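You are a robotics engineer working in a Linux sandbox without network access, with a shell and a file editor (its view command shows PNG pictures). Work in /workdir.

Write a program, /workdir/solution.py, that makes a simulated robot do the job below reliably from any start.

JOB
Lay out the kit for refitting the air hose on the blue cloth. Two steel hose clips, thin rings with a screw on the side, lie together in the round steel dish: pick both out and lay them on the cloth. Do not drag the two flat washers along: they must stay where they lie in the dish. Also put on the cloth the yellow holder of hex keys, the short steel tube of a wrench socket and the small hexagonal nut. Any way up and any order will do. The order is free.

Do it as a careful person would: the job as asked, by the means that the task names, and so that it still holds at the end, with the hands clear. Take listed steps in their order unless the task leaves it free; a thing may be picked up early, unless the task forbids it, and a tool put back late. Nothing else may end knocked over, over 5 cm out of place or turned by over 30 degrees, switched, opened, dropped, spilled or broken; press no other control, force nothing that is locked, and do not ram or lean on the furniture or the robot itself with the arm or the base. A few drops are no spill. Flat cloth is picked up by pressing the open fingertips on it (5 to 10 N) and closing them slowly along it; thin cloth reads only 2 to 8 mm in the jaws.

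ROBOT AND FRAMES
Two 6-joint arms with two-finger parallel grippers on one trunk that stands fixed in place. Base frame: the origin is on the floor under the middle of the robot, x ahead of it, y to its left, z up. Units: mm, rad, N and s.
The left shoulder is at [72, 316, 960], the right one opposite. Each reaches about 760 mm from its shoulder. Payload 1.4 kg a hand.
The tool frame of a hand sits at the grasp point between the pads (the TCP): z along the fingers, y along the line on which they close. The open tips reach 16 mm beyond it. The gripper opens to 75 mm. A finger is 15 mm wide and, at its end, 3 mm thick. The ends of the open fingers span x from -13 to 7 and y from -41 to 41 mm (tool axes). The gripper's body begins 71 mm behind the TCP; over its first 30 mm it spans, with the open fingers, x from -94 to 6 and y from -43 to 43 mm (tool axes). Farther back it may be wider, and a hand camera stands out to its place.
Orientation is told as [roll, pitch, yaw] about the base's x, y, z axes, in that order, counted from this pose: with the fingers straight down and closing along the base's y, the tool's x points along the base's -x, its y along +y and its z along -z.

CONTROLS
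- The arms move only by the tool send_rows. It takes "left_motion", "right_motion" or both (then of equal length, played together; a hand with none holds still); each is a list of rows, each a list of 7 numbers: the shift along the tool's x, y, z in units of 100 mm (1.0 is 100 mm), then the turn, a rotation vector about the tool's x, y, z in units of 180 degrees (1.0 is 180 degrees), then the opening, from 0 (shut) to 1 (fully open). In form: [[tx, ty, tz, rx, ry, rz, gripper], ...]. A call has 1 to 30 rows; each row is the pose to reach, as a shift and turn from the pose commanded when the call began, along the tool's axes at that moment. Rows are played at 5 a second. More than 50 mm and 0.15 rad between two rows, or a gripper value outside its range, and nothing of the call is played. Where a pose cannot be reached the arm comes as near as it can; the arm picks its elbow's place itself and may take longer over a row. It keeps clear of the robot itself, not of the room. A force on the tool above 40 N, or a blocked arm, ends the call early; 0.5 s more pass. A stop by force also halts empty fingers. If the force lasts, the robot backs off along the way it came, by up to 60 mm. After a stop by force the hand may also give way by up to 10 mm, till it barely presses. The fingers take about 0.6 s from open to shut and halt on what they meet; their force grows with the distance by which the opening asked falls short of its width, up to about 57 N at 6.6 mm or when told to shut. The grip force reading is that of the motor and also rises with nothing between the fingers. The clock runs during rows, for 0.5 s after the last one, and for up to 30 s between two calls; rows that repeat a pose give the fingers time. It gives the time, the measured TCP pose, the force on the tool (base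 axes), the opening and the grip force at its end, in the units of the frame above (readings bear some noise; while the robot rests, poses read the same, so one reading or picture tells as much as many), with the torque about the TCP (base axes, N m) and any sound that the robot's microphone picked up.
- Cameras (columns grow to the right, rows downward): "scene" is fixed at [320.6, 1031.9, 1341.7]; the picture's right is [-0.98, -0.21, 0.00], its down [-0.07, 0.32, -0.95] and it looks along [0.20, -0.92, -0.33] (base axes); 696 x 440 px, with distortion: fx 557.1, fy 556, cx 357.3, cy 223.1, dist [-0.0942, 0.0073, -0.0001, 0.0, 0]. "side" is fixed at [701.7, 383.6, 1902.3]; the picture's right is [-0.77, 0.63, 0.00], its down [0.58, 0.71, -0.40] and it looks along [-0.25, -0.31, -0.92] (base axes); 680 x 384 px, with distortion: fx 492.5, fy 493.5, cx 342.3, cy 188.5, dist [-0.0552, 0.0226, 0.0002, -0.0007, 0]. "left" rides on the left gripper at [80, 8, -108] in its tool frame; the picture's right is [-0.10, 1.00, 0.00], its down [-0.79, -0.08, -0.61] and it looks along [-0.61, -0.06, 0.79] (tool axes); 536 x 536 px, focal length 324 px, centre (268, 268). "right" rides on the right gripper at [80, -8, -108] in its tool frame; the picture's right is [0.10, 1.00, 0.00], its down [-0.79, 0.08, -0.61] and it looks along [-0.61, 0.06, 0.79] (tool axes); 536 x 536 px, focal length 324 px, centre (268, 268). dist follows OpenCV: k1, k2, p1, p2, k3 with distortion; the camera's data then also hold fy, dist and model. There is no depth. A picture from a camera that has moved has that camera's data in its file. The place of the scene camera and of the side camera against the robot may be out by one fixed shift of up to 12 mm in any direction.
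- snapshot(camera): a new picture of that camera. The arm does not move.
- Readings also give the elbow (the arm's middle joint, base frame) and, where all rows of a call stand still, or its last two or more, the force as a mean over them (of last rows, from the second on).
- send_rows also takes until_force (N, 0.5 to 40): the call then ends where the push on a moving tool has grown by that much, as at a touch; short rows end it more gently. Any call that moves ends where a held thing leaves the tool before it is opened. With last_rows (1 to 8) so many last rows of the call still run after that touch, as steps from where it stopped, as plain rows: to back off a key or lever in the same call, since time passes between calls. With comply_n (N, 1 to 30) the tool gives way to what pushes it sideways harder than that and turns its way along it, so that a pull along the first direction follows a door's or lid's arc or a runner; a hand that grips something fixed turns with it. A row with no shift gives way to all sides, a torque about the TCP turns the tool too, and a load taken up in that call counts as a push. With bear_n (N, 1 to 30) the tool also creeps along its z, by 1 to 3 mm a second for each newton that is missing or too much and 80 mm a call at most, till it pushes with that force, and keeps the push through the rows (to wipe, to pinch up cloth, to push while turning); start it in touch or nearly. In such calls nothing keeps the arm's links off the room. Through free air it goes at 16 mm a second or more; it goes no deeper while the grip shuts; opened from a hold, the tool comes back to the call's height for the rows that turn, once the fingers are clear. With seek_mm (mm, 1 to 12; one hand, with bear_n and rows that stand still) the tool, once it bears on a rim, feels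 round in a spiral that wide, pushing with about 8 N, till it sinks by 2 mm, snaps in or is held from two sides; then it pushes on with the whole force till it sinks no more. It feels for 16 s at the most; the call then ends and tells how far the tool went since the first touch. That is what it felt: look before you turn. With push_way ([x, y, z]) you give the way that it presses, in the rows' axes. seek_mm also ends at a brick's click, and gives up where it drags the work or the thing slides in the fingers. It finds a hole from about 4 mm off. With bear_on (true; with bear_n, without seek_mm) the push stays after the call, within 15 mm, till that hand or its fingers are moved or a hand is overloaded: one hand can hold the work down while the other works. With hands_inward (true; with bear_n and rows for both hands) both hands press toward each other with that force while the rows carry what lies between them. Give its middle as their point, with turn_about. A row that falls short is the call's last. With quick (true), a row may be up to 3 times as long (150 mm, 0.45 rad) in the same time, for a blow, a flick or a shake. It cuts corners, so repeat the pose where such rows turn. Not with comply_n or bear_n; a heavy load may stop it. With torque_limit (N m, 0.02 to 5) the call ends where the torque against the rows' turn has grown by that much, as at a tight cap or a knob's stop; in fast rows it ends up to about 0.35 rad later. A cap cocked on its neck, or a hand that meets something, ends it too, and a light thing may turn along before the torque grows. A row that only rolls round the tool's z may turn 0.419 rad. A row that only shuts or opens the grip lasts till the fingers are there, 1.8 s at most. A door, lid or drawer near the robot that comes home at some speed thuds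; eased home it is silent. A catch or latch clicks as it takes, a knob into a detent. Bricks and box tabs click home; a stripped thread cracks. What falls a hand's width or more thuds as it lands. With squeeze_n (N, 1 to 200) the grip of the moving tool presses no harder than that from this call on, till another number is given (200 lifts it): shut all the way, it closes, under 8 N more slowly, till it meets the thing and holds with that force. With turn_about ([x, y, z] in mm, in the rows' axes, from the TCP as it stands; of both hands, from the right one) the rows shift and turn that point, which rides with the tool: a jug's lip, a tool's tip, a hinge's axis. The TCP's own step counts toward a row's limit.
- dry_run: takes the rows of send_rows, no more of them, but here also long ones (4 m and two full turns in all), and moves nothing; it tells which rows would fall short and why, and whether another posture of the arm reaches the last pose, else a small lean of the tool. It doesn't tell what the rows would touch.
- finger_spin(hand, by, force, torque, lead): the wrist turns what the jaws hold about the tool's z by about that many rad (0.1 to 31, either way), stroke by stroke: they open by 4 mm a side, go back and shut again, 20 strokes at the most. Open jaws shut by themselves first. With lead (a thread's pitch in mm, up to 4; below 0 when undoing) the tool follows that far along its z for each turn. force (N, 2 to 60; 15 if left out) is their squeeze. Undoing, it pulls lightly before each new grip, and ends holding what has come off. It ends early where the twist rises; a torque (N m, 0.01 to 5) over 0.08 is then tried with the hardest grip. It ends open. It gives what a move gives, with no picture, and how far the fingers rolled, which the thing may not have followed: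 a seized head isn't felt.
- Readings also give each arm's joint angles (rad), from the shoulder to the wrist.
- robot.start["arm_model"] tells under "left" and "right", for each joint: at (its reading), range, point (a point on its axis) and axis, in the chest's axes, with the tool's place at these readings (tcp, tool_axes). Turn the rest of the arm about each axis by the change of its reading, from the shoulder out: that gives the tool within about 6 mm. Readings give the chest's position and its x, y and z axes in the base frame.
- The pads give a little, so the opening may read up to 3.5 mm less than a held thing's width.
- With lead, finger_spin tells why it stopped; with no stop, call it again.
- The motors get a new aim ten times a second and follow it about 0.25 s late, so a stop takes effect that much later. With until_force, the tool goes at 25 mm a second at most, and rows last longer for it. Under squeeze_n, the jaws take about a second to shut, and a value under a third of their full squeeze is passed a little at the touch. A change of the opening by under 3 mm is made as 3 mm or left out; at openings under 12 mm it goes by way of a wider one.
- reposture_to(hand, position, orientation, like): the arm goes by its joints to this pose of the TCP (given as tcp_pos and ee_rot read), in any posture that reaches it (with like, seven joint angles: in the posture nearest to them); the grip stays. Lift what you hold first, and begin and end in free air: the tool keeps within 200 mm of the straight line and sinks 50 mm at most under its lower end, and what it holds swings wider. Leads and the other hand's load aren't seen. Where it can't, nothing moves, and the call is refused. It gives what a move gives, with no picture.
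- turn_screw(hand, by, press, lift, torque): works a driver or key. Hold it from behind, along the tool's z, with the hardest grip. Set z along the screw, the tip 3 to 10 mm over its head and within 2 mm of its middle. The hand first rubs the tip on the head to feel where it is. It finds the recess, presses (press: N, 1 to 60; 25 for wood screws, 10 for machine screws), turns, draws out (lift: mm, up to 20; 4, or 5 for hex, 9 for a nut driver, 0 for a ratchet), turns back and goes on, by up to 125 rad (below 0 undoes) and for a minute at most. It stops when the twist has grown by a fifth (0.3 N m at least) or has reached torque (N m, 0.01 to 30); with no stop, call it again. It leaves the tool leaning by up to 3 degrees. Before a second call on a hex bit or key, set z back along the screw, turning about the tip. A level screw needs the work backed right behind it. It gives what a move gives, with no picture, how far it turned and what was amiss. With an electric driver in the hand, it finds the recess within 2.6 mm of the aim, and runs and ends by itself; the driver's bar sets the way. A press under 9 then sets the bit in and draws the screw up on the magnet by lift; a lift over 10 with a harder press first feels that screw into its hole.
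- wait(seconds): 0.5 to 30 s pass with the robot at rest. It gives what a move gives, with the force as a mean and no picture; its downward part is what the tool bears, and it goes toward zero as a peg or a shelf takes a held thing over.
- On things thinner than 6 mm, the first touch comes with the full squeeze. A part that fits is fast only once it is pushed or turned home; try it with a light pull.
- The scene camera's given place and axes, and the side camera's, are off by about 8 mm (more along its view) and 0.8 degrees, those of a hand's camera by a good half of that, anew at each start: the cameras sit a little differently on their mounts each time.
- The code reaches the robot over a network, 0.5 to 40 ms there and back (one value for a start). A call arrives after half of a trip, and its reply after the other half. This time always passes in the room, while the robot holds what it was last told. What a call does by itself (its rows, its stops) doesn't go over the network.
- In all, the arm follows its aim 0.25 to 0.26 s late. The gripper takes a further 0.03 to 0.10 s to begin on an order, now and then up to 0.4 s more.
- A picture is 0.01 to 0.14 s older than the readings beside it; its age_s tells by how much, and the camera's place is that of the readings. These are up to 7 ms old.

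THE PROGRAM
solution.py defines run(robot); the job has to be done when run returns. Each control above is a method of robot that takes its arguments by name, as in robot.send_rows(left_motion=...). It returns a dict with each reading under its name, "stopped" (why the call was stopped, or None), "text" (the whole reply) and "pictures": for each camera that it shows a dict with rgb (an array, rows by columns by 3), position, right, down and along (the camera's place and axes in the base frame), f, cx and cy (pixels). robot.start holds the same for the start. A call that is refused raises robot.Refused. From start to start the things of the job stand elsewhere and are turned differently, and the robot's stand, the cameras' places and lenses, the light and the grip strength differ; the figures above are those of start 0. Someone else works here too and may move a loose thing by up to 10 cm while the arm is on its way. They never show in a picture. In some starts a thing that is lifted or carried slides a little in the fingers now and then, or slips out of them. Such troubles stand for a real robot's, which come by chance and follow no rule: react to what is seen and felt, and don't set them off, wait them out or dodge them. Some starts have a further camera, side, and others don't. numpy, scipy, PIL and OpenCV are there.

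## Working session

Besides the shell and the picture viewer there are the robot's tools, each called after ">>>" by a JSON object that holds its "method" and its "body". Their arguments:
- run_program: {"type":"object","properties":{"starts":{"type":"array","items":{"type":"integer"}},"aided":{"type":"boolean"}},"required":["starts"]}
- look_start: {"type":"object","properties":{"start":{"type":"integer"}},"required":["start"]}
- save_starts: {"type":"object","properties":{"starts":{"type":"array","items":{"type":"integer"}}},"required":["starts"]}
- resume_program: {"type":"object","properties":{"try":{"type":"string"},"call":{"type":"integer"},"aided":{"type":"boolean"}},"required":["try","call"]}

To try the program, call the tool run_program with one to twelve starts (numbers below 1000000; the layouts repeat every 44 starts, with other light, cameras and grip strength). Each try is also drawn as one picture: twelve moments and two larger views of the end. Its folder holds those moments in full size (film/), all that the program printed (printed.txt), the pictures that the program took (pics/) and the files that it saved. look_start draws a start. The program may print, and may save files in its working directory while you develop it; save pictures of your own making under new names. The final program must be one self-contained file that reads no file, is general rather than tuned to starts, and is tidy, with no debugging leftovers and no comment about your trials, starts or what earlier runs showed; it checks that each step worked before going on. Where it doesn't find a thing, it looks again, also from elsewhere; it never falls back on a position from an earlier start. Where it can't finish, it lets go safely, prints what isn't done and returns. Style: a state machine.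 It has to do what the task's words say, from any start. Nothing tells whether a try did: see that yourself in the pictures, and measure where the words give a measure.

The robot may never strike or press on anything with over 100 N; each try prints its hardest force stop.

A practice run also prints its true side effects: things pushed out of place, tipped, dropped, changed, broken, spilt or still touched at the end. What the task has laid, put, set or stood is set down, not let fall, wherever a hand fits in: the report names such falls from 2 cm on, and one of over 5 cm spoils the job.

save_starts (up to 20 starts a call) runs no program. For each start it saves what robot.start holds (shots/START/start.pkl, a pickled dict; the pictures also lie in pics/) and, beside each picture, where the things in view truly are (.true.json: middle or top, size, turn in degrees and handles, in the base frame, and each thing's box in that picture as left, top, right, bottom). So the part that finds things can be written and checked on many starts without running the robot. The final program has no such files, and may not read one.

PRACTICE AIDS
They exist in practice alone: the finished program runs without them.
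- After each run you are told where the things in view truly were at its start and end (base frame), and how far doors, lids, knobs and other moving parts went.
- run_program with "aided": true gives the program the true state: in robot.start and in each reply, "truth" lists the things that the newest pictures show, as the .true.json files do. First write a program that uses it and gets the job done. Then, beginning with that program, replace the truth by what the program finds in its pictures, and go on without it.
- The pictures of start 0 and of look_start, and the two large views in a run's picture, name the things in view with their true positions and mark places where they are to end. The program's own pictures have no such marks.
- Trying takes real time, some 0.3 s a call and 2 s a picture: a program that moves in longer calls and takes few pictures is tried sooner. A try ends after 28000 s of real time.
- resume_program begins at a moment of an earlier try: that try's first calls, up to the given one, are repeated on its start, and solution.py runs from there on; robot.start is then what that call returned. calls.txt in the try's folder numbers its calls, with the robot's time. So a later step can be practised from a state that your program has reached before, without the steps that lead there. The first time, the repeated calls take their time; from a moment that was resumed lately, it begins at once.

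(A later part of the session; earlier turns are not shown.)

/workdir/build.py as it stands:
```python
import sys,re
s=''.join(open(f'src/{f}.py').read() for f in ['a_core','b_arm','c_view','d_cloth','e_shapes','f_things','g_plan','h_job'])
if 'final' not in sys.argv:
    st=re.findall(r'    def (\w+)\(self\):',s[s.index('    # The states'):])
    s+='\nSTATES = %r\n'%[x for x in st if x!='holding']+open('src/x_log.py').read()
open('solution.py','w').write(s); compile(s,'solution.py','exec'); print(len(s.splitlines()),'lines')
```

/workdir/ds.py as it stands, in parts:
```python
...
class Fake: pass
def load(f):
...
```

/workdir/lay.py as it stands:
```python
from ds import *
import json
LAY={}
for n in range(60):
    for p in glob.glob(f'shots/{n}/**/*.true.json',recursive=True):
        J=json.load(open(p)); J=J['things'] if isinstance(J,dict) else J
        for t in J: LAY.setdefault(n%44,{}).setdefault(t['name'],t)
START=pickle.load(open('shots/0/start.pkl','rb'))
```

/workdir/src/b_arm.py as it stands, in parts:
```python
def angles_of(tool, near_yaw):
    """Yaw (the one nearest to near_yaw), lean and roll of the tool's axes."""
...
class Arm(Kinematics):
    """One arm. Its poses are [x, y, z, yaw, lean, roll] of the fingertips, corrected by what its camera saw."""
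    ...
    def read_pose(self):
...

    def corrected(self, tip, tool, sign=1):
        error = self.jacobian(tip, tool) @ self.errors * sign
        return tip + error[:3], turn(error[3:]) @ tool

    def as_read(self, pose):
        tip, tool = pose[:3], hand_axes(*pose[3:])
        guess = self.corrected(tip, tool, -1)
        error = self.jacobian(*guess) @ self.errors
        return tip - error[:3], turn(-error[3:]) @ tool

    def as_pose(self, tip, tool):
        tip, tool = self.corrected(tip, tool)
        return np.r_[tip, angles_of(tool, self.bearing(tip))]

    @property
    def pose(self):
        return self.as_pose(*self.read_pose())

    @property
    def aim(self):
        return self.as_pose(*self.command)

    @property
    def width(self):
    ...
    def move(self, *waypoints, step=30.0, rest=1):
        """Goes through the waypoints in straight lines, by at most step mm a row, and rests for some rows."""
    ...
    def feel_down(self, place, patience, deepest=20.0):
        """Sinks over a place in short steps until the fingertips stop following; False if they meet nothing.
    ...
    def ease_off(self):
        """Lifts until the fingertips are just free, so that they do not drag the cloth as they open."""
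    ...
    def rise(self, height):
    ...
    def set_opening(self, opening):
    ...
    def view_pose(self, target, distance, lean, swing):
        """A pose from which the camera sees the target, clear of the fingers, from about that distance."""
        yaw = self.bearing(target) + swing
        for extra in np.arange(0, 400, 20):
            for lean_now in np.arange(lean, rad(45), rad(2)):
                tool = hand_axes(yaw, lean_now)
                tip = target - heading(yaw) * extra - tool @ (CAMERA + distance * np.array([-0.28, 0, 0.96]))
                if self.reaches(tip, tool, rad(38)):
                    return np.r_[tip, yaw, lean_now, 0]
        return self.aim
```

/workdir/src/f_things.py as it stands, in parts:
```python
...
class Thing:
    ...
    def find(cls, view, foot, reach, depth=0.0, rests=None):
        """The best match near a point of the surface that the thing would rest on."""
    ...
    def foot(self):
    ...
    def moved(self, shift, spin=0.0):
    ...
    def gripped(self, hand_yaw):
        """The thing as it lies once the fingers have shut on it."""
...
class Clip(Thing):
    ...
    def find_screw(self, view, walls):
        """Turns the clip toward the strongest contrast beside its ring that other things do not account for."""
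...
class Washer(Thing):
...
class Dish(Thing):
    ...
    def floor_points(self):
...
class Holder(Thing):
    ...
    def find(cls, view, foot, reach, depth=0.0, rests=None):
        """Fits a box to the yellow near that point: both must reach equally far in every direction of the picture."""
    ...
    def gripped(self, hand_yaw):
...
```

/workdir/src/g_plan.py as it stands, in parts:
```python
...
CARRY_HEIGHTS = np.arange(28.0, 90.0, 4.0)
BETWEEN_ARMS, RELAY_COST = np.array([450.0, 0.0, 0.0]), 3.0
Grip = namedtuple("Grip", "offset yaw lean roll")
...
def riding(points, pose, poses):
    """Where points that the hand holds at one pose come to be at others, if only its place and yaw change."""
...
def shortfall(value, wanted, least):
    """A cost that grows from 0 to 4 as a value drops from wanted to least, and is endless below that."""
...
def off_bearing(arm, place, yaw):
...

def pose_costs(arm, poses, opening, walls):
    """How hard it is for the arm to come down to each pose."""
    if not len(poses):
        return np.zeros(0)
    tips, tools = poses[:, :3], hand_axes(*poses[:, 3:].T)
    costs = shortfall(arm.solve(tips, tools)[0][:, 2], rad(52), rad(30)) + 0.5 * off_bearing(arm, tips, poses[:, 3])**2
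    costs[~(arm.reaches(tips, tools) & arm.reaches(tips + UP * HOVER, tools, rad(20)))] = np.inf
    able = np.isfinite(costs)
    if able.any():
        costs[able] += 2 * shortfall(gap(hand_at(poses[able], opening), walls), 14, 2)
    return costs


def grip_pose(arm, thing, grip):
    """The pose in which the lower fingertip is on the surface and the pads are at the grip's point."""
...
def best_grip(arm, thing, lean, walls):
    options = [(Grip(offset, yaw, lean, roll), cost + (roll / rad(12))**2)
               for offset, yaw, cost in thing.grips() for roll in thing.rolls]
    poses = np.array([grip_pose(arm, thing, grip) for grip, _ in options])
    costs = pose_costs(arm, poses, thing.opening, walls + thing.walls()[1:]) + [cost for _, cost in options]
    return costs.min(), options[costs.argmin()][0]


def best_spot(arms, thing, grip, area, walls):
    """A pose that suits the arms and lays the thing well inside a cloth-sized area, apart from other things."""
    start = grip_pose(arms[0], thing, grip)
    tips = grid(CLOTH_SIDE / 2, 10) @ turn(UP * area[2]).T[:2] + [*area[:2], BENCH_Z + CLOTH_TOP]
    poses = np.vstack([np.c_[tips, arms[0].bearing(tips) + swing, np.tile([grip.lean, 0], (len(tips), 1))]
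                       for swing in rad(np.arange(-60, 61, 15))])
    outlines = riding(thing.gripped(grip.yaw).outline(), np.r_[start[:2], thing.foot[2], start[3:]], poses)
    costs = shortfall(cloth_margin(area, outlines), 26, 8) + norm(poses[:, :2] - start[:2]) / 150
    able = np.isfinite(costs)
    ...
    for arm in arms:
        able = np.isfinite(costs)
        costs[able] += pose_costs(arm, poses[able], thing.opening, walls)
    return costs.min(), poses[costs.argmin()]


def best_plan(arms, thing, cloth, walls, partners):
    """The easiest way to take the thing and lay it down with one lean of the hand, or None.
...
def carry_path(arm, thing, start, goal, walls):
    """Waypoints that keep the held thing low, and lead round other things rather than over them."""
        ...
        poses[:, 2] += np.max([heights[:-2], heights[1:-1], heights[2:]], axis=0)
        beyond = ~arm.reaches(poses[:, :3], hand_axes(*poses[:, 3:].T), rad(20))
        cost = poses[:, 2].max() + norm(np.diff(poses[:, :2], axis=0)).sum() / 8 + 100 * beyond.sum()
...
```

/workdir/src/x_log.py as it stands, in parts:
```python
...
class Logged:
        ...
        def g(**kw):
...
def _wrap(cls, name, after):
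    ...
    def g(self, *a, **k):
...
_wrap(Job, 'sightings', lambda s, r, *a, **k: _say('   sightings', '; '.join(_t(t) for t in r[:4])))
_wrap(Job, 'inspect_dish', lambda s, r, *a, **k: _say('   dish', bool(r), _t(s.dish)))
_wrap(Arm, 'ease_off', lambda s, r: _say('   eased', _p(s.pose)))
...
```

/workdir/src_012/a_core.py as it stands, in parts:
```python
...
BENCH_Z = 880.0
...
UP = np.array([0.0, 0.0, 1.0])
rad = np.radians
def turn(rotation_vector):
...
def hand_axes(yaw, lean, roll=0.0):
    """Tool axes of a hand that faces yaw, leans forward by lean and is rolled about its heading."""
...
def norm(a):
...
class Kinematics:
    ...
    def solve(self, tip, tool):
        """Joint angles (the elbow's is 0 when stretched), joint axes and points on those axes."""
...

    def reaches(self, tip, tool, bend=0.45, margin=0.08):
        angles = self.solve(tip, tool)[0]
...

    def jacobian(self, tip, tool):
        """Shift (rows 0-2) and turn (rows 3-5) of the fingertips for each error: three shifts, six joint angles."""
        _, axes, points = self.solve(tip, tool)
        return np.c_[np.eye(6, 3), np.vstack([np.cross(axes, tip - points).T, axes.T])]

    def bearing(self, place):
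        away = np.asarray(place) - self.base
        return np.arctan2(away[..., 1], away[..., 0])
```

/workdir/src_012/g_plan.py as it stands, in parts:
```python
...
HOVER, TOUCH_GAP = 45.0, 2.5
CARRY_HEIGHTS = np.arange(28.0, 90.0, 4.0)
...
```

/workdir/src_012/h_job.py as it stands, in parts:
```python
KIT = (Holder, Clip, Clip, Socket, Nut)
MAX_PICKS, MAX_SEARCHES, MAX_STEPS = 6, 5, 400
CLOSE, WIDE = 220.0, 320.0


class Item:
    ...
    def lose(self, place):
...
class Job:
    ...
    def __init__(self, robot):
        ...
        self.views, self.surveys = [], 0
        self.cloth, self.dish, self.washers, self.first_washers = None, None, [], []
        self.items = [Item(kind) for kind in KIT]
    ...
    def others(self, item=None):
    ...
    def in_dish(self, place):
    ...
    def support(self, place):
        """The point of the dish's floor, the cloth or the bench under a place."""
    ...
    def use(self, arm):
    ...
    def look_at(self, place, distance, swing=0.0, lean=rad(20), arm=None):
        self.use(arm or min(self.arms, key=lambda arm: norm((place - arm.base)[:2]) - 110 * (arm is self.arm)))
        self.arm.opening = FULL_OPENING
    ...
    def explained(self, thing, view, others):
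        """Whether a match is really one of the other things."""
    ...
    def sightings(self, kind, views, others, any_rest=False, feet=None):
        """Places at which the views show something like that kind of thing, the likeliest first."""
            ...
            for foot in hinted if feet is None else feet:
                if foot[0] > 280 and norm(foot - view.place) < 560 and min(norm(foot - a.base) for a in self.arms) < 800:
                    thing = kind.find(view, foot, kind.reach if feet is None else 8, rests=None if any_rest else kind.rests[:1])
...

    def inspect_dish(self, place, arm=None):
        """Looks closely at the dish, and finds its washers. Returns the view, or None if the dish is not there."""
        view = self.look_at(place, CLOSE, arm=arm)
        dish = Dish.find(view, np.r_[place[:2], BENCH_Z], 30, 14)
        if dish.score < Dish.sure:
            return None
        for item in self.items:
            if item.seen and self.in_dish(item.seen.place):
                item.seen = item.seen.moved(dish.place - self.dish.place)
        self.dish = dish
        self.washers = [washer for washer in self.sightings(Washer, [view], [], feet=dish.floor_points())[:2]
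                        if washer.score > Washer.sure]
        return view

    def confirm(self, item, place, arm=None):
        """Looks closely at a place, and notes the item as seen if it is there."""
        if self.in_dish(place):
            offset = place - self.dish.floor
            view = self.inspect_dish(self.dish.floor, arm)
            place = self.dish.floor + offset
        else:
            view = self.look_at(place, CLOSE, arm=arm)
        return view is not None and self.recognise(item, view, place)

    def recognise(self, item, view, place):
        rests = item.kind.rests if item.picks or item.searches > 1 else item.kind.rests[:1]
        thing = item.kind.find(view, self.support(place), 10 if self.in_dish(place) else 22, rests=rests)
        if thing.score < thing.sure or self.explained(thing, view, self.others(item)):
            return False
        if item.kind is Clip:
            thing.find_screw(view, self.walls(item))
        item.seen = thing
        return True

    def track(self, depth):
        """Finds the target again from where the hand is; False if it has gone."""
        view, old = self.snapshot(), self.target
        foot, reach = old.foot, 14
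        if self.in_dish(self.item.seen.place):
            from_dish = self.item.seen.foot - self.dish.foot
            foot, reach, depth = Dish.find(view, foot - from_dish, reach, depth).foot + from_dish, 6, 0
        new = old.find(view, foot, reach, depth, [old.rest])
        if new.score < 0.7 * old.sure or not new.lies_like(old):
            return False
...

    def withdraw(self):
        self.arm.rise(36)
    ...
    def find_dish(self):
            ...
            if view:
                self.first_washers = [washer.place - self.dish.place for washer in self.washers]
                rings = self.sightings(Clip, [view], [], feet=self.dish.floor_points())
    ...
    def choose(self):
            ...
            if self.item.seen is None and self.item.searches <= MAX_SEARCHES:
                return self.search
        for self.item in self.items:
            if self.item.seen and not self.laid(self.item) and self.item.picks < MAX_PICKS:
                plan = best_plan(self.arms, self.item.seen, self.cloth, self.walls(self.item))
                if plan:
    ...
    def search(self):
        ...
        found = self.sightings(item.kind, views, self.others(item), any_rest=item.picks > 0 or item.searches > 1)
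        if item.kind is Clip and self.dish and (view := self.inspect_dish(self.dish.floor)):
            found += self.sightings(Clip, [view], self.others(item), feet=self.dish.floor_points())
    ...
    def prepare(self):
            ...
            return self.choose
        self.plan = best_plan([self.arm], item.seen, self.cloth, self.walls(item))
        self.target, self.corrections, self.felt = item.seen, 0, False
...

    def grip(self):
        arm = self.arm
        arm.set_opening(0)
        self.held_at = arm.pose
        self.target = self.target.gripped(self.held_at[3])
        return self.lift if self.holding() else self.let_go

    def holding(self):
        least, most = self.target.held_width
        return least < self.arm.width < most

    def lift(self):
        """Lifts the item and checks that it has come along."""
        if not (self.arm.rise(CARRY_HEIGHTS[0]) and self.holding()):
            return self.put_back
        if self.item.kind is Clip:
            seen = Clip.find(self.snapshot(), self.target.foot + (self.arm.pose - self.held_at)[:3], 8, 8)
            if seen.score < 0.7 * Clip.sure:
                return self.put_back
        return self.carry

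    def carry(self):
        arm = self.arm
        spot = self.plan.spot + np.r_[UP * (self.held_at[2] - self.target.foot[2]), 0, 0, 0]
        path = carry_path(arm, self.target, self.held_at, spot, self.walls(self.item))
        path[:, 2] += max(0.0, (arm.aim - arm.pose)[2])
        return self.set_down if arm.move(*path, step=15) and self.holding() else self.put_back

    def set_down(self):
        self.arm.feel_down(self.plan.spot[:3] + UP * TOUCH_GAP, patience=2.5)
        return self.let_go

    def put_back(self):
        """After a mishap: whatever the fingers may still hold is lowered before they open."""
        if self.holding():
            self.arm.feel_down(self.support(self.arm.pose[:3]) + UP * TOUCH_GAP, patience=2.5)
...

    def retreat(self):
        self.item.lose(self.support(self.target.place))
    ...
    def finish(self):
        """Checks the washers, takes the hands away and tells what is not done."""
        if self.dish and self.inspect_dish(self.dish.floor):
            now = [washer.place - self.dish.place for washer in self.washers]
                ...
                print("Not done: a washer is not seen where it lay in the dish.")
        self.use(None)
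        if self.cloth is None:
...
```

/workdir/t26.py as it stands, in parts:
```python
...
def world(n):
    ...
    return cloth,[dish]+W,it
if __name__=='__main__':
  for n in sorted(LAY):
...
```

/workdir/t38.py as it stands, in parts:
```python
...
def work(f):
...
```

```bash
cd /workdir; python3 - <<'E'
s=open('t26.py').read()
a=s.index("if __name__")
s=s[:a]+'''def work(n):
    cloth,fixed,it=world(n); out=[]; t0=time.time()
    for i in range(5):
      for leg in range(2):
        t=it[i]
        walls=[w for o in fixed+it if o is not t for w in o.walls()]
        p=best_plan(A,t,cloth,walls,A)
        if not p: out.append('NONE'); break
        s=grip_pose(p.arm,t,p.grip); g=t.gripped(p.grip.yaw)
        path=carry_path(p.arm,g,s,p.spot,walls)
        b=lambda q:np.degrees(p.arm.solve(q[:3],hand_axes(*q[3:]))[0][2])
        pl=riding(g.place[None],np.r_[s[:2],t.foot[2],s[3:]],p.spot[None])[0,0]
        it[i]=g.moved(pl-g.place,p.spot[3]-s[3])
        out.append(f"{'R' if p.relay else ''}{p.arm.side[0]}{p.cost:.0f} l{np.degrees(p.grip.lean):.0f}"+(f" r{np.degrees(p.grip.roll):.0f}" if p.grip.roll else '')+f" {b(s):.0f}/{b(p.spot):.0f}/{min(b(q) for q in path):.0f}")
        if not p.relay: break
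    return f"{n} "+'|'.join(out)
if __name__=='__main__':
    from multiprocessing import Pool
    print('\\n'.join(Pool(2).map(work,sorted(LAY))))
'''
open('t26.py','w').write(s)
E
time python3 t26.py
```

```text
[array([ 60.1, 300.1, 960. ]), array([  60.1, -299.9,  960. ])]
0 Rr9 l35 r10 41/82/34|l3 l29 r-10 55/49/43|l5 l29 66/43/30|Rl6 l23 53/64/47|l6 l38 89/46/35|Rl4 l20 93/80/75|r6 l32 76/44/37|Rl5 l20 102/80/75|l7 l41 109/46/40
1 r2 l26 59/47/40|r6 l35 44/68/32|r8 l38 44/45/35|r4 l17 86/53/47|r6 l23 62/53/46
2 r3 l26 85/47/40|r6 l35 44/68/32|r8 l38 44/45/35|r3 l17 83/53/47|Rl4 l20 83/76/71|r5 l23 59/53/46
3 r2 l26 91/47/40|r6 l35 44/68/32|r8 l38 44/45/35|r3 l17 83/53/47|r6 l23 52/53/46
4 r3 l29 92/51/45|r9 l41 41/73/28|Rl8 l32 41/74/34|r7 l38 77/41/33|r4 l20 90/54/46|r5 l26 88/49/41
5 Rr5 l23 74/64/58|l3 l29 61/49/43|l5 l29 66/43/30|Rl6 l23 53/64/47|l6 l35 85/38/23|Rl4 l20 103/80/75|r6 l32 76/44/37|Rl6 l20 74/80/69|l7 l41 109/46/40
6 Rr4 l23 60/64/55|l3 l29 61/49/43|l5 l29 66/43/30|Rl6 l23 53/52/41|l6 l38 81/46/35|r6 l32 58/44/37|Rl4 l20 96/80/75|l7 l41 109/46/40
7 r4 l38 75/48/42|l5 l29 58/43/36|Rl6 l23 47/64/40|l6 l41 87/46/39|Rl4 l20 103/80/75|r6 l29 71/46/34|Rl5 l20 113/80/75|l13 l35 102/38/24
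8 r3 l26 79/49/43|r4 l26 48/56/36|Rr6 l29 47/56/36|r7 l38 77/49/43|r2 l23 104/46/40|r4 l20 63/65/57
9 r3 l26 r-10 53/47/40|r6 l35 44/68/32|r8 l38 44/45/35|r3 l17 78/53/47|r5 l23 79/53/46
10 r4 l35 45/47/39|l5 l29 58/43/36|Rl6 l23 47/69/40|l7 l41 97/46/39|r5 l29 82/46/39|l8 l38 87/43/32
11 Rr11 l26 r25 44/61/38|l2 l29 56/49/43|l5 l29 66/43/30|Rl7 l23 53/50/44|l6 l38 71/46/35|r6 l32 82/44/37|Rl5 l20 99/80/75|l7 l41 109/46/40
12 r14 l47 r-25 47/43/37|l3 l23 54/48/38|l6 l35 76/42/35|l3 l23 71/48/41|Rl4 l20 93/80/75|l7 l23 87/63/56
13 r4 l35 45/58/39|r6 l35 44/68/32|r8 l38 44/45/35|r1 l20 92/56/50|r4 l17 66/54/48
14 l4 l32 r-10 49/49/43|l7 l32 71/47/35|l6 l35 76/44/37|l3 l20 70/50/44|Rl5 l20 91/80/75|l7 l26 91/50/38
15 r2 l26 82/47/40|r6 l35 44/68/32|r8 l38 44/45/35|r3 l17 95/53/47|r5 l23 62/53/46
16 r6 l38 r10 45/61/38|r9 l41 41/72/28|Rl8 l32 41/74/34|r7 l38 77/41/33|r1 l23 92/55/49|Rl4 l20 103/80/75|r4 l23 59/61/54
17 r5 l29 r18 43/51/36|r9 l41 41/73/28|Rl8 l32 41/60/34|r6 l38 80/41/33|r4 l20 82/54/46|r6 l26 64/49/41
18 r2 l26 99/47/40|r6 l35 44/68/32|r8 l38 44/45/35|r3 l17 69/53/47|Rr4 l20 94/80/75|r5 l23 87/53/46
19 r6 l38 87/48/42|l5 l29 58/43/36|Rl6 l23 47/52/40|l7 l41 85/46/39|r6 l29 55/46/34|Rl4 l20 106/80/75|l13 l35 102/38/24
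20 r2 l26 81/47/40|r6 l35 44/68/32|r8 l38 44/45/35|r3 l17 83/53/47|r5 l23 79/53/46
21 r2 l29 44/55/37|r5 l29 44/61/31|r6 l35 49/44/37|r3 l20 85/49/37|r6 l26 46/64/39
23 r2 l26 75/47/40|r6 l35 44/68/32|r8 l38 44/45/35|r4 l17 100/53/47|r4 l23 72/53/46
24 r3 l26 r10 45/47/38|r6 l35 44/68/32|r8 l38 44/45/35|r4 l17 79/53/47|Rl5 l26 49/71/42|r6 l26 50/58/43
25 r3 l29 86/45/38|Rl8 l32 49/54/38|r2 l29 50/50/44|Rl7 l29 47/52/37|r6 l41 78/46/39|r5 l26 68/52/43|Rl5 l23 80/78/73|l9 l32 94/46/38
26 Rr5 l23 85/64/58|l3 l29 61/49/43|l5 l29 66/43/30|Rl6 l23 53/64/47|l6 l38 89/46/35|Rr4 l20 51/52/45|r6 l32 76/44/37|Rl5 l20 98/80/75|l7 l41 109/46/40
27 r3 l26 66/47/40|r6 l35 44/68/32|r8 l38 44/45/35|r4 l17 84/53/47|r6 l26 48/58/42
28 r2 l26 70/47/40|r6 l35 44/68/32|r8 l38 44/45/35|r4 l17 103/53/47|Rr4 l20 94/80/75|r5 l23 87/53/46
29 r6 l26 r-18 48/47/40|r6 l35 44/68/32|r8 l38 44/45/35|r3 l17 83/53/47|Rr4 l20 67/53/46|r5 l23 63/53/46
30 l5 l38 48/63/42|l3 l23 53/52/41|l6 l35 72/45/39|l2 l20 86/52/46|l6 l20 88/65/58
31 r3 l26 56/47/40|r6 l35 44/68/32|r8 l38 44/45/35|r3 l17 74/53/47|r5 l23 62/53/46
32 r8 l26 r25 44/47/36|r6 l35 44/68/32|r8 l38 44/45/35|r4 l17 63/53/47|Rl4 l23 70/69/64|r5 l23 52/53/46
34 Rr5 l23 83/64/58|l3 l29 61/49/43|l5 l29 66/43/30|Rl6 l23 53/64/47|l6 l38 89/46/35|Rl5 l20 87/80/75|r6 l32 76/44/37|Rl5 l20 88/76/71|l7 l41 106/46/40
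35 r2 l26 47/47/40|r6 l35 44/68/32|r8 l38 44/45/35|r3 l17 83/53/47|Rl4 l23 72/69/64|r5 l23 52/53/46
36 r2 l26 74/47/40|r6 l35 44/68/32|r8 l38 44/45/35|r4 l17 104/53/47|r6 l29 62/62/51
37 r3 l29 73/51/45|r9 l41 41/73/28|Rl8 l32 41/74/34|r8 l38 74/41/33|r4 l20 55/54/46|r6 l26 62/49/41
38 r2 l29 48/55/42|r5 l29 44/61/31|r6 l35 49/44/37|r2 l20 109/49/43|r5 l20 58/56/49
39 r12 l50 45/46/40|l6 l35 56/48/39|Rl8 l32 51/59/44|l9 l44 88/39/26|Rl4 l23 81/78/73|l6 l35 99/47/40|Rl5 l20 95/80/75|r16 l47 94/58/50
40 r2 l26 49/48/41|r4 l26 48/56/36|r6 l35 60/43/35|r4 l20 86/63/57|r6 l23 64/50/43
41 r3 l32 47/56/41|r6 l35 44/68/32|r8 l38 44/45/35|r2 l23 71/59/53|r5 l20 50/55/44
42 r2 l26 79/48/42|r5 l29 44/61/31|r6 l35 49/44/37|r4 l20 97/49/37|Rr4 l20 94/80/75|r5 l20 83/56/49
43 r2 l26 63/47/40|r6 l35 44/68/32|r8 l38 44/45/35|r4 l17 102/53/47|Rl4 l23 55/54/48|r5 l23 87/53/46
real	3m26.641s
user	5m58.462s
sys	0m4.510s
```

```bash
cd /workdir; cat > ed.py <<'E'
def sub(f,a,b,n=1):
    s=open(f'src/{f}.py').read(); assert s.count(a)>=1,(f,a); open(f'src/{f}.py','w').write(s.replace(a,b) if n==0 else s.replace(a,b,n))
def between(f,a,b,new):
    s=open(f'src/{f}.py').read(); i=s.index(a); j=s.index(b,i) if b else len(s); open(f'src/{f}.py','w').write(s[:i]+new+s[j:])
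E
python3 - <<'E'
from ed import *
sub('g_plan','np.array([450.0, 0.0, 0.0]), 3.0','np.array([450.0, 0.0, 0.0]), 9.0')
sub('g_plan','def pose_costs(arm, poses, opening, walls):','def pose_costs(arm, poses, opening, walls, least_bend):')
sub('g_plan','"""How hard it is for the arm to come down to each pose."""','"""How hard it is for the arm to come down to each pose; a nearly straight elbow makes it sway."""')
sub('g_plan','rad(52), rad(30)) + 0.5','rad(52), least_bend) + 0.5')
sub('g_plan','walls + thing.walls()[1:]) +','walls + thing.walls()[1:], rad(30)) +')
sub('g_plan','pose_costs(arm, poses[able], thing.opening, walls)','pose_costs(arm, poses[able], thing.opening, walls, rad(37))')
E
python3 t26.py | grep "R\|NONE\|[lr]1[0-9] "
```

```text
0 r10 l47 52/48/43|l3 l23 54/48/38|l7 l38 81/49/44|l4 l26 100/54/45|l7 l23 105/63/56
1 r2 l26 59/47/40|r6 l35 44/68/32|r8 l38 44/48/36|r4 l17 86/53/47|r6 l23 62/53/46
2 r3 l29 89/54/48|r6 l35 44/68/32|r8 l38 44/48/36|r3 l17 83/53/47|r7 l32 46/72/39
3 r3 l29 95/54/48|r6 l35 44/68/32|r8 l38 44/48/36|r3 l17 83/53/47|r6 l23 52/53/46
4 r3 l29 92/51/45|r9 l41 41/73/28|r11 l44 42/50/35|r4 l20 90/54/46|r5 l26 88/49/41
5 r11 l47 102/48/43|l3 l23 54/48/38|l7 l38 81/49/44|l5 l26 110/54/45|l8 l23 78/63/56
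6 r10 l47 94/48/43|l3 l23 54/48/38|l7 l38 81/49/44|l4 l26 87/54/45|l7 l23 99/63/56
7 r5 l38 75/48/42|l5 l29 58/48/40|l10 l41 84/45/39|l6 l35 119/46/35|l9 l41 135/47/38
9 r3 l29 r-10 55/54/48|r6 l35 44/68/32|r8 l38 44/48/36|r3 l17 78/53/47|r5 l23 79/53/46
10 r5 l35 45/47/39|l5 l29 58/48/40|l10 l41 84/45/39|l4 l35 64/46/40|l7 l41 90/47/39
11 r13 l47 r18 52/48/43|l3 l23 54/48/38|l7 l38 81/49/44|l4 l26 84/54/45|l7 l23 102/63/56
12 r15 l50 r-18 41/50/36|l3 l23 54/48/38|l7 l35 76/44/37|l3 l23 71/48/42|l7 l23 97/63/56
13 r4 l35 45/58/39|r6 l35 44/68/32|r8 l38 44/48/36|r1 l20 92/56/50|r4 l17 66/54/48
14 l4 l32 r-10 49/51/43|l6 l32 71/50/39|l8 l38 81/47/41|l4 l17 65/52/46|l7 l29 100/49/39
15 r3 l26 82/47/40|r6 l35 44/68/32|r8 l38 44/48/36|r3 l17 95/53/47|r5 l23 62/53/46
16 r6 l38 r10 45/61/38|r9 l41 41/72/28|r11 l44 42/52/35|r1 l23 92/55/49|r6 l32 52/72/46
17 r5 l29 r18 43/51/36|r9 l41 41/73/28|r11 l44 42/50/35|r4 l20 82/54/46|r6 l26 64/49/41
18 r2 l26 99/47/40|r6 l35 44/68/32|r8 l38 44/48/36|r3 l17 69/53/47|r5 l23 98/53/46
19 r6 l38 87/48/42|l5 l29 58/48/40|l10 l41 84/45/39|l6 l35 100/46/35|l9 l41 128/47/37
20 r3 l26 81/47/40|r6 l35 44/68/32|r8 l38 44/48/36|r3 l17 83/53/47|r5 l23 79/53/46
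23 r2 l29 80/54/48|r6 l35 44/68/32|r8 l38 44/48/36|r4 l17 100/53/47|r4 l23 72/53/46
24 r3 l29 r10 48/54/41|r6 l35 44/68/32|r8 l38 44/48/36|r4 l17 79/53/47|Rl11 l26 49/69/42|r6 l23 47/53/41
25 r3 l32 89/52/47|l10 l38 61/38/31|Rl13 l29 47/52/37|r6 l41 78/46/39|r3 l26 68/50/43|Rl11 l20 77/76/71|r9 l38 82/47/35
26 l8 l35 r18 45/51/38|l6 l29 66/46/38|l8 l23 53/54/43|l4 l32 114/47/41|l7 l41 122/47/41
27 r3 l26 66/47/40|r6 l35 44/68/32|r8 l38 44/48/36|r4 l17 84/53/47|r6 l26 48/58/42
28 r3 l26 70/47/40|r6 l35 44/68/32|r8 l38 44/48/36|r4 l17 103/53/47|r5 l23 97/53/46
29 r6 l29 r-18 48/54/42|r6 l35 44/68/32|r8 l38 44/48/36|r3 l17 83/53/47|r6 l23 72/53/46
31 r3 l26 56/47/40|r6 l35 44/68/32|r8 l38 44/45/35|r3 l17 74/53/47|r5 l23 62/53/46
32 r8 l29 r25 44/54/38|r6 l35 44/68/32|r8 l38 44/48/36|r4 l17 63/53/47|r9 l38 47/80/41
35 r2 l29 53/54/47|r6 l35 44/68/32|r8 l38 44/48/36|r3 l17 83/53/47|Rl10 l23 72/69/64|r5 l23 52/53/46
36 r2 l26 74/47/40|r6 l35 44/68/32|r8 l38 44/48/36|r4 l17 104/53/47|r6 l29 62/62/51
37 r3 l29 73/51/45|r9 l41 41/73/28|r11 l44 42/50/35|r4 l20 55/54/46|r6 l26 62/49/41
39 r12 l50 45/48/40|l6 l35 56/48/39|l13 l38 63/47/40|l9 l44 109/45/38|Rl11 l23 98/81/76|l15 l47 114/44/35
43 r2 l26 63/47/40|r6 l35 44/68/32|r8 l38 44/48/36|r4 l17 102/53/47|r5 l23 100/53/46
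```

```bash
cd /workdir; python3 - <<'E'
from dg import *
for f,rng in (('012_start11',range(76,87)),('012_start0',range(70,92))):
    L=pickle.load(open(f'runs/{f}/log.pkl','rb')); r=Fake(); r.start=L[0]; a=Arm(r,'right')
    print(np.degrees(a.limits).T)
    for i in rng:
        l=L[i]
        if 'pose' not in l or l['side']!='right': continue
        a.reading=l; a.errors=l['cal']['right'][0]
        print(i,l['tag'][:6],np.degrees(a.solve(*a.read_pose())[0]),'aim',np.degrees(a.solve(*a.as_read(l['aim']))[0]),l['pose'][:3],(l['aim']-l['pose'])[2].round(1))
E
```

```text
[[-148.   -88.     0.   -74.2  -88.  -118. ]
 [ 173.   118.   161.2  101.8   88.   118. ]]
76 grip [25.4 52.5 41.7 49.9 37.1 56.4] aim [25.3 53.5 42.7 50.6 36.6 56.4] [ 645.1 -101.5  897.3] -18.8
77 lift [25.3 54.  32.8 62.4 36.4 56.4] aim [25.3 53.6 31.8 61.4 36.6 56.4] [ 631.2 -107.   911.7] 13.6
78 carry [34.3 70.4  0.  71.8  2.  -3.6] aim [34.3 68.4  0.  69.   1.6 -4. ] [580.2  55.  909.8] 30.0
79 set_do [34.3 68.8  3.2 69.4  2.  -3.7] aim [34.3 69.1  0.  68.3  1.7 -4. ] [582.6  56.6 912.2] 21.6
80 set_do [34.3 62.9 14.9 61.8  2.  -3.7] aim [34.3 69.7  0.  67.7  1.7 -4. ] [585.6  58.4 917.1] 10.6
81 set_do [34.3 59.2 19.4 58.   2.  -3.7] aim [34.3 65.7  9.5 62.3  1.7 -4. ] [588.8  60.6 936.7] -15.0
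82 set_do [34.3 63.  14.8 62.4  2.  -3.8] aim [34.3 69.7  0.  67.8  1.7 -4. ] [584.1  56.8 914.9] 13.1
83 let_go [34.3 62.7 15.7 61.   2.  -3.7] aim [34.3 69.7  0.  67.8  1.7 -4. ] [586.5  58.7 915.6] 12.3
84 let_go [34.2 66.5  4.9 67.6  1.8 -3.8] aim [34.3 67.3  0.  70.2  1.7 -4. ] [586.5  58.6 930.8] 20.8
85 let_go [34.3 43.9 35.2 56.4  1.8 -3.8] aim [34.3 48.1 26.4 63.   1.8 -4. ] [556.9  38.8 993.3] -0.6
86 check_ [36.4 38.2 45.7 54.6  1.6 -4.1] aim [36.4 41.9 38.5 60.1  1.6 -4.1] [521.5  42.1 981.7] -0.6
[[-148.   -88.     0.   -74.2  -88.  -118. ]
 [ 173.   118.   161.2  101.8   88.   118. ]]
70 descen [25.4 47.4 52.6 35.7 19.2 17.9] aim [25.3 48.  53.9 34.4 18.7 17.5] [627.  -84.2 879. ] -12.3
71 descen [25.4 47.4 52.7 35.5 19.2 17.9] aim [25.3 48.1 54.3 34.  18.7 17.5] [627.2 -84.  878.9] -14.7
72 descen [25.4 47.4 52.6 35.6 19.2 17.9] aim [25.3 47.8 53.5 35.  18.7 17.5] [627.2 -84.  879.4] -9.6
73 grip [25.4 47.3 52.7 35.4 19.  17.7] aim [25.3 47.8 53.5 35.  18.7 17.5] [627.4 -83.6 879.4] -9.6
74 lift [25.4 47.2 48.3 43.6 18.8 17.7] aim [25.3 46.4 47.5 42.5 18.7 17.5] [616.6 -87.5 891. ] 16.4
75 carry [34.1 54.  30.5 50.4 -1.  -2.1] aim [34.3 54.3 28.8 49.7 -1.1 -2.2] [582.9  52.8 918.7] 10.3
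76 set_do [34.1 55.1 30.1 50.5 -0.9 -2.1] aim [34.4 55.3 28.4 49.2 -1.1 -2.1] [583.1  53.2 910.2] 12.7
77 set_do [34.1 56.3 29.  50.4 -0.9 -2.1] aim [34.4 56.3 27.8 48.7 -1.1 -2.1] [585.3  54.7 904.5] 12.5
78 set_do [34.2 57.  29.2 49.6 -0.9 -2. ] aim [34.5 57.1 27.6 48.1 -1.  -2. ] [586.2  56.4 897.9] 13.0
79 set_do [34.3 57.8 28.6 49.5 -0.8 -2. ] aim [34.7 57.8 27.3 47.7 -0.9 -2. ] [586.9  58.5 894. ] 12.5
80 set_do [34.5 58.1 28.3 49.1 -0.9 -2. ] aim [34.7 58.1 27.6 47.2 -0.9 -1.9] [587.4  60.9 892.7] 10.6
81 set_do [34.5 58.1 28.7 48.3 -0.9 -2. ] aim [34.6 57.9 28.6 46.4 -0.9 -2. ] [589.3  62.  892.9] 7.7
82 set_do [34.4 58.2 29.  48.  -0.9 -2. ] aim [34.6 57.8 29.4 45.7 -0.9 -2. ] [588.9  61.4 889.4] 8.4
83 set_do [34.4 58.1 30.4 46.3 -1.  -2. ] aim [34.6 57.2 31.  44.6 -1.  -2. ] [590.2  62.1 885.1] 10.2
84 set_do [34.5 57.5 32.5 43.9 -0.9 -2. ] aim [34.6 56.3 33.3 43.2 -1.  -2. ] [591.8  63.8 883.5] 9.3
85 set_do [34.4 56.3 35.2 41.7 -1.  -2.1] aim [34.5 55.3 35.9 41.7 -1.  -2. ] [591.9  63.2 883.7] 6.6
86 set_do [34.3 56.1 35.6 41.4 -1.  -2.1] aim [34.5 55.2 35.3 42.4 -1.  -2. ] [592.3  61.8 883.2] 10.0
87 let_go [34.5 56.  35.6 41.5 -0.8 -2. ] aim [34.5 55.2 35.3 42.4 -1.  -2. ] [591.3  63.2 884.2] 9.0
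88 let_go [34.4 55.9 29.1 48.1 -0.9 -2. ] aim [34.5 55.8 28.1 49.  -1.  -2. ] [590.5  62.1 913.8] 6.4
89 let_go [34.5 41.7 45.2 46.5 -0.8 -2. ] aim [34.5 40.8 45.6 46.4 -1.  -2. ] [555.2  38.4 954.9] 6.2
90 check_ [36.3 37.7 45.8 52.6 -0.9 -2.1] aim [36.5 36.7 46.1 53.  -1.1 -2.2] [523.7  39.1 975. ] 6.1
```

```bash
cd /workdir; python3 - <<'E'
from ed import *
between('a_core','    def reaches(','    def bearing','''    def jacobian(self, tip, tool):
        """Shift (rows 0-2) and turn (rows 3-5) of the fingertips for each error: three shifts, six joint angles."""
        _, axes, points = self.solve(tip, tool)
        joints = np.swapaxes(np.concatenate([np.cross(axes, tip[..., None, :] - points), axes], -1), -1, -2)
        return np.concatenate([np.broadcast_to(np.eye(6, 3), (*joints.shape[:-1], 3)), joints], -1)

''')
between('b_arm','    def corrected(','    @property\n    def pose','''    def as_read(self, pose):
        """The fingertip place and tool axes that the readings show when the hand truly has that pose."""
        tip, tool = guess = pose[..., :3], hand_axes(*pose[..., 3:].T)
        for _ in range(2):
            error = self.jacobian(*guess) @ self.errors
            guess = tip - error[..., :3], turn(-error[..., 3:]) @ tool
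        return guess

    def as_pose(self, tip, tool):
        error = self.jacobian(tip, tool) @ self.errors
        return np.r_[tip + error[:3], angles_of(turn(error[3:]) @ tool, self.bearing(tip))]

    def bend_at(self, pose):
        """How far the elbow is bent in a pose; 0 if the pose is out of reach."""
        angles = self.solve(*self.as_read(pose))[0]
        return angles[..., 2] * ((angles > self.limits[:, 0] + 0.08) & (angles < self.limits[:, 1] - 0.08)).all(-1)

''')
sub('b_arm','''                if self.reaches(tip, tool, rad(38)):
                    return np.r_[tip, yaw, lean_now, 0]
''','''                if self.bend_at(pose := np.r_[tip, yaw, lean_now, 0]) > rad(38):
                    return pose
''')
between('g_plan','    tips, tools = poses[:, :3], hand_axes','    able = np.isfinite','''    costs = shortfall(arm.bend_at(poses), rad(52), least_bend) + 0.5 * off_bearing(arm, poses[:, :3], poses[:, 3])**2
    costs[arm.bend_at(poses + [0, 0, HOVER, 0, 0, 0]) < least_bend - rad(10)] = np.inf
''')
sub('g_plan',"beyond = ~arm.reaches(poses[:, :3], hand_axes(*poses[:, 3:].T), rad(20))","beyond = arm.bend_at(poses) < rad(22)")
E
cat > t39.py <<'E'
from dg import *
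for f in sorted(glob.glob('runs/012*')):
    L=pickle.load(open(f+'/log.pkl','rb')); r=Fake(); r.start=L[0]
    for h,y in(('right',-1),('left',1)):
        a=Arm(r,h); p=np.array([[592,-64*y,882,rad(-34*y),rad(47),0],[600,200*y,882,rad(-10*y),rad(29),0]]); b0=a.bend_at(p); a.errors=L[-1]['cal'][h][0]
        t,R=a.as_read(p)
        print(f[9:],h,np.degrees(b0),np.degrees(a.bend_at(p)),t[0]-p[0,:3],np.degrees(angles_of(R[0],0)-p[0,3:]))
E
python3 t39.py
```

```text
start0 right [36.9 43.3] [36.2 43. ] [-0.9  2.2  4.2] [ 2.4  0.1 -0.8]
start0 left [36.9 43.3] [38.7 45.4] [-3.3 -7.7  3. ] [0.6 1.2 0.4]
start11 right [36.8 43.2] [29.9 38.4] [ -0.8 -11.9 -11.4] [ 1.8 -4.5 -3.9]
start11 left [36.7 43.1] [40.8 47.3] [-10.3 -12.9   3.5] [ 1.3  1.4 -0.5]
start2 right [36.8 43.1] [38.8 45.7] [ 0.3 12.8  8.1] [-0.7  3.  -0.2]
start2 left [36.7 43.1] [37.6 44.6] [  4.5 -11.3  15.2] [-0.8  3.6  3. ]
start24 right [36.7 43.2] [45.2 51. ] [-3.9 23.8 24.4] [ 1.1  7.3 -1.6]
start24 left [36.9 43.2] [31.7 39.1] [ 3.5  5.5 -2.9] [ 3.  -1.8 -1.4]
start25 right [36.8 43.2] [38.4 44.7] [-3.8  7.6  4. ] [-1.2  1.   3.2]
start25 left [36.9 43.3] [35.6 42.6] [-1.9 -0.1 -1. ] [ 1.7 -0.8 -0.1]
start4 right [36.9 43.2] [39.5 45.6] [-9.   3.3 -4.8] [ 3.2 -0.6 -0.3]
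start4 left [36.9 43.3] [32.  39.2] [-5.  10.1 -9.4] [ 0.7 -4.3 -0.2]
```

```bash
cd /workdir; python3 - <<'E'
from ed import *
sub('h_job','MAX_PICKS, MAX_SEARCHES, MAX_STEPS = 6, 5, 400','MAX_PICKS, MAX_SEARCHES = 7, 5')
sub('h_job','- 110 * (arm is self.arm)','- 30 * (arm is self.arm)')
sub('h_job','min(norm(foot - a.base) for a in self.arms) < 800','min(norm(foot - a.base) for a in self.arms) < 700')
between('h_job','    def inspect_dish(','    def track(','''    def inspect_dish(self, place, arm=None):
        """Looks closely at the dish, and finds its washers. Returns the view, or None if the dish is not there."""
        view = self.look_at(place, CLOSE, arm=arm)
        dish = Dish.find(view, np.r_[place[:2], BENCH_Z], 30, 14)
        if dish.score < Dish.sure:
            return None
        for item in self.items:
            if item.seen and self.in_dish(item.seen.place):
                item.seen = item.seen.moved(dish.place - self.dish.place)
        self.dish = dish
        self.washers = [washer for washer in self.sightings(Washer, [view], [], feet=dish.floor_points())[:2]
                        if washer.score > Washer.sure]
        return view

    def revisit_dish(self, arm=None):
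        """The same for the known dish, which may have been moved."""
        view = self.inspect_dish(self.dish.floor, arm)
        if view is None:
            for lead in self.sightings(Dish, [self.look_at(self.dish.floor, WIDE, arm=arm)], [])[:2]:
                view = view or self.inspect_dish(lead.foot, arm)
        return view

    def confirm(self, item, place, arm=None):
        """Looks closely at a place, and notes the item as seen if it is there."""
        if self.in_dish(place):
            offset = place - self.dish.floor
            view = self.revisit_dish(arm)
            place = self.dish.floor + offset
        else:
            view = self.look_at(place, CLOSE, arm=arm)
        return view is not None and self.recognise(item, view, place)

    def recognise(self, item, view, place):
        rests = item.kind.rests if item.picks or item.searches > 1 else item.kind.rests[:1]
        thing = item.kind.find(view, self.support(place), 10 if self.in_dish(place) else 22, rests=rests)
        if thing.score < thing.sure * (EXPECTED if item.seen else 1) or self.explained(thing, view, self.others(item)):
            return False
        if item.kind is Clip:
            thing.find_screw(view, self.walls(item))
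        item.seen = thing
        return True

''')
sub('h_job','CLOSE, WIDE = 220.0, 320.0','CLOSE, WIDE = 220.0, 320.0\nEXPECTED = 0.7  # the share of a sure match that is enough for a thing that was seen there before')
sub('h_job','new.score < 0.7 * old.sure','new.score < EXPECTED * old.sure')
sub('h_job','self.first_washers = [washer.place - self.dish.place for washer in self.washers]','self.first_washers = [washer.foot - self.dish.foot for washer in self.washers]\n                self.dish_arm = self.arm')
sub('h_job','self.cloth, self.dish, self.washers, self.first_washers = None, None, [], []','self.cloth = self.dish = self.dish_arm = None\n        self.washers, self.first_washers = [], []')
sub('h_job','best_plan(self.arms, self.item.seen, self.cloth, self.walls(self.item))','best_plan(self.arms, self.item.seen, self.cloth, self.walls(self.item), self.arms)')
sub('h_job','best_plan([self.arm], item.seen, self.cloth, self.walls(item))','best_plan([self.arm], item.seen, self.cloth, self.walls(item), self.arms)')
between('h_job','        if item.kind is Clip and self.dish and (view','        return self.search\n\n    def prepare','''        if item.kind is Clip and self.dish and (view := self.revisit_dish()):
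            found = self.sightings(Clip, [view], self.others(item), feet=self.dish.floor_points())[:1] + found
        item.leads = [thing.foot for thing in found[:3]]
''')
between('h_job','    def grip(self):','    def retreat(','''    def grip(self):
        arm = self.arm
        arm.set_opening(0)
        self.held_at = arm.pose
        self.target = self.target.gripped(self.held_at[3])
        return self.lift if self.holding() else self.let_go

    def lift(self):
        return self.carry if self.arm.rise(CARRY_HEIGHTS[0]) and self.holding() else self.put_back

    def carry(self):
        arm = self.arm
        spot = self.plan.spot + np.r_[UP * (self.held_at[2] - self.target.foot[2]), 0, 0, 0]
        path = carry_path(arm, self.target, self.held_at, spot, self.walls(self.item))
        path[:, 2] += max(0.0, (arm.aim - arm.pose)[2])
        return self.set_down if arm.move(*path, step=15) and self.holding() else self.put_back

    def set_down(self):
        self.lower(self.plan.spot[:3])
        return self.let_go

    def put_back(self):
        """After a mishap: whatever the fingers still hold is lowered before they open."""
        if self.holding():
            self.lower(self.support(self.arm.pose[:3]))
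        return self.let_go

    def let_go(self):
        pose = self.arm.pose
        self.arm.set_opening(self.target.opening)
        self.item.lose(self.support(riding(self.target.place[None], self.held_at, pose[None])[0, 0]))
        self.withdraw()
        return self.check_cloth

''')
sub('h_job','''    def withdraw(self):''','''    def holding(self):
        least, most = self.target.held_width
        return least < self.arm.width < most

    def lower(self, place):
        """Lowers the held item until it rests; a touch well above the surface has to be felt twice."""
        resting = place + UP * (self.held_at[2] - self.target.foot[2])
        self.arm.feel_down(resting, patience=2.5)
        if self.holding() and self.arm.pose[2] > resting[2] + 10:
            self.arm.feel_down(resting, patience=2.5)
        if self.arm.pose[2] < place[2] + 3 * TOUCH_GAP:
            self.arm.ease_off()

    def withdraw(self):''')
between('h_job','        if self.dish and self.inspect_dish(self.dish.floor):','        self.use(None)','''        if self.dish and (view := self.revisit_dish(self.dish_arm)):
            if any(Washer.find(view, self.dish.foot + offset, 8).score < EXPECTED * Washer.sure for offset in self.first_washers):
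                print("Not done: a washer is not seen where it lay in the dish.")
''')
sub('x_log','''_wrap(Job, 'inspect_dish',''','''_wrap(Job, 'finish', lambda s, r: None)
_wrap(Job, 'inspect_dish',''')
sub('x_log','''_wrap(Job, 'finish', lambda s, r: None)
''','')
E
python3 build.py
```

```text
1320 lines
```

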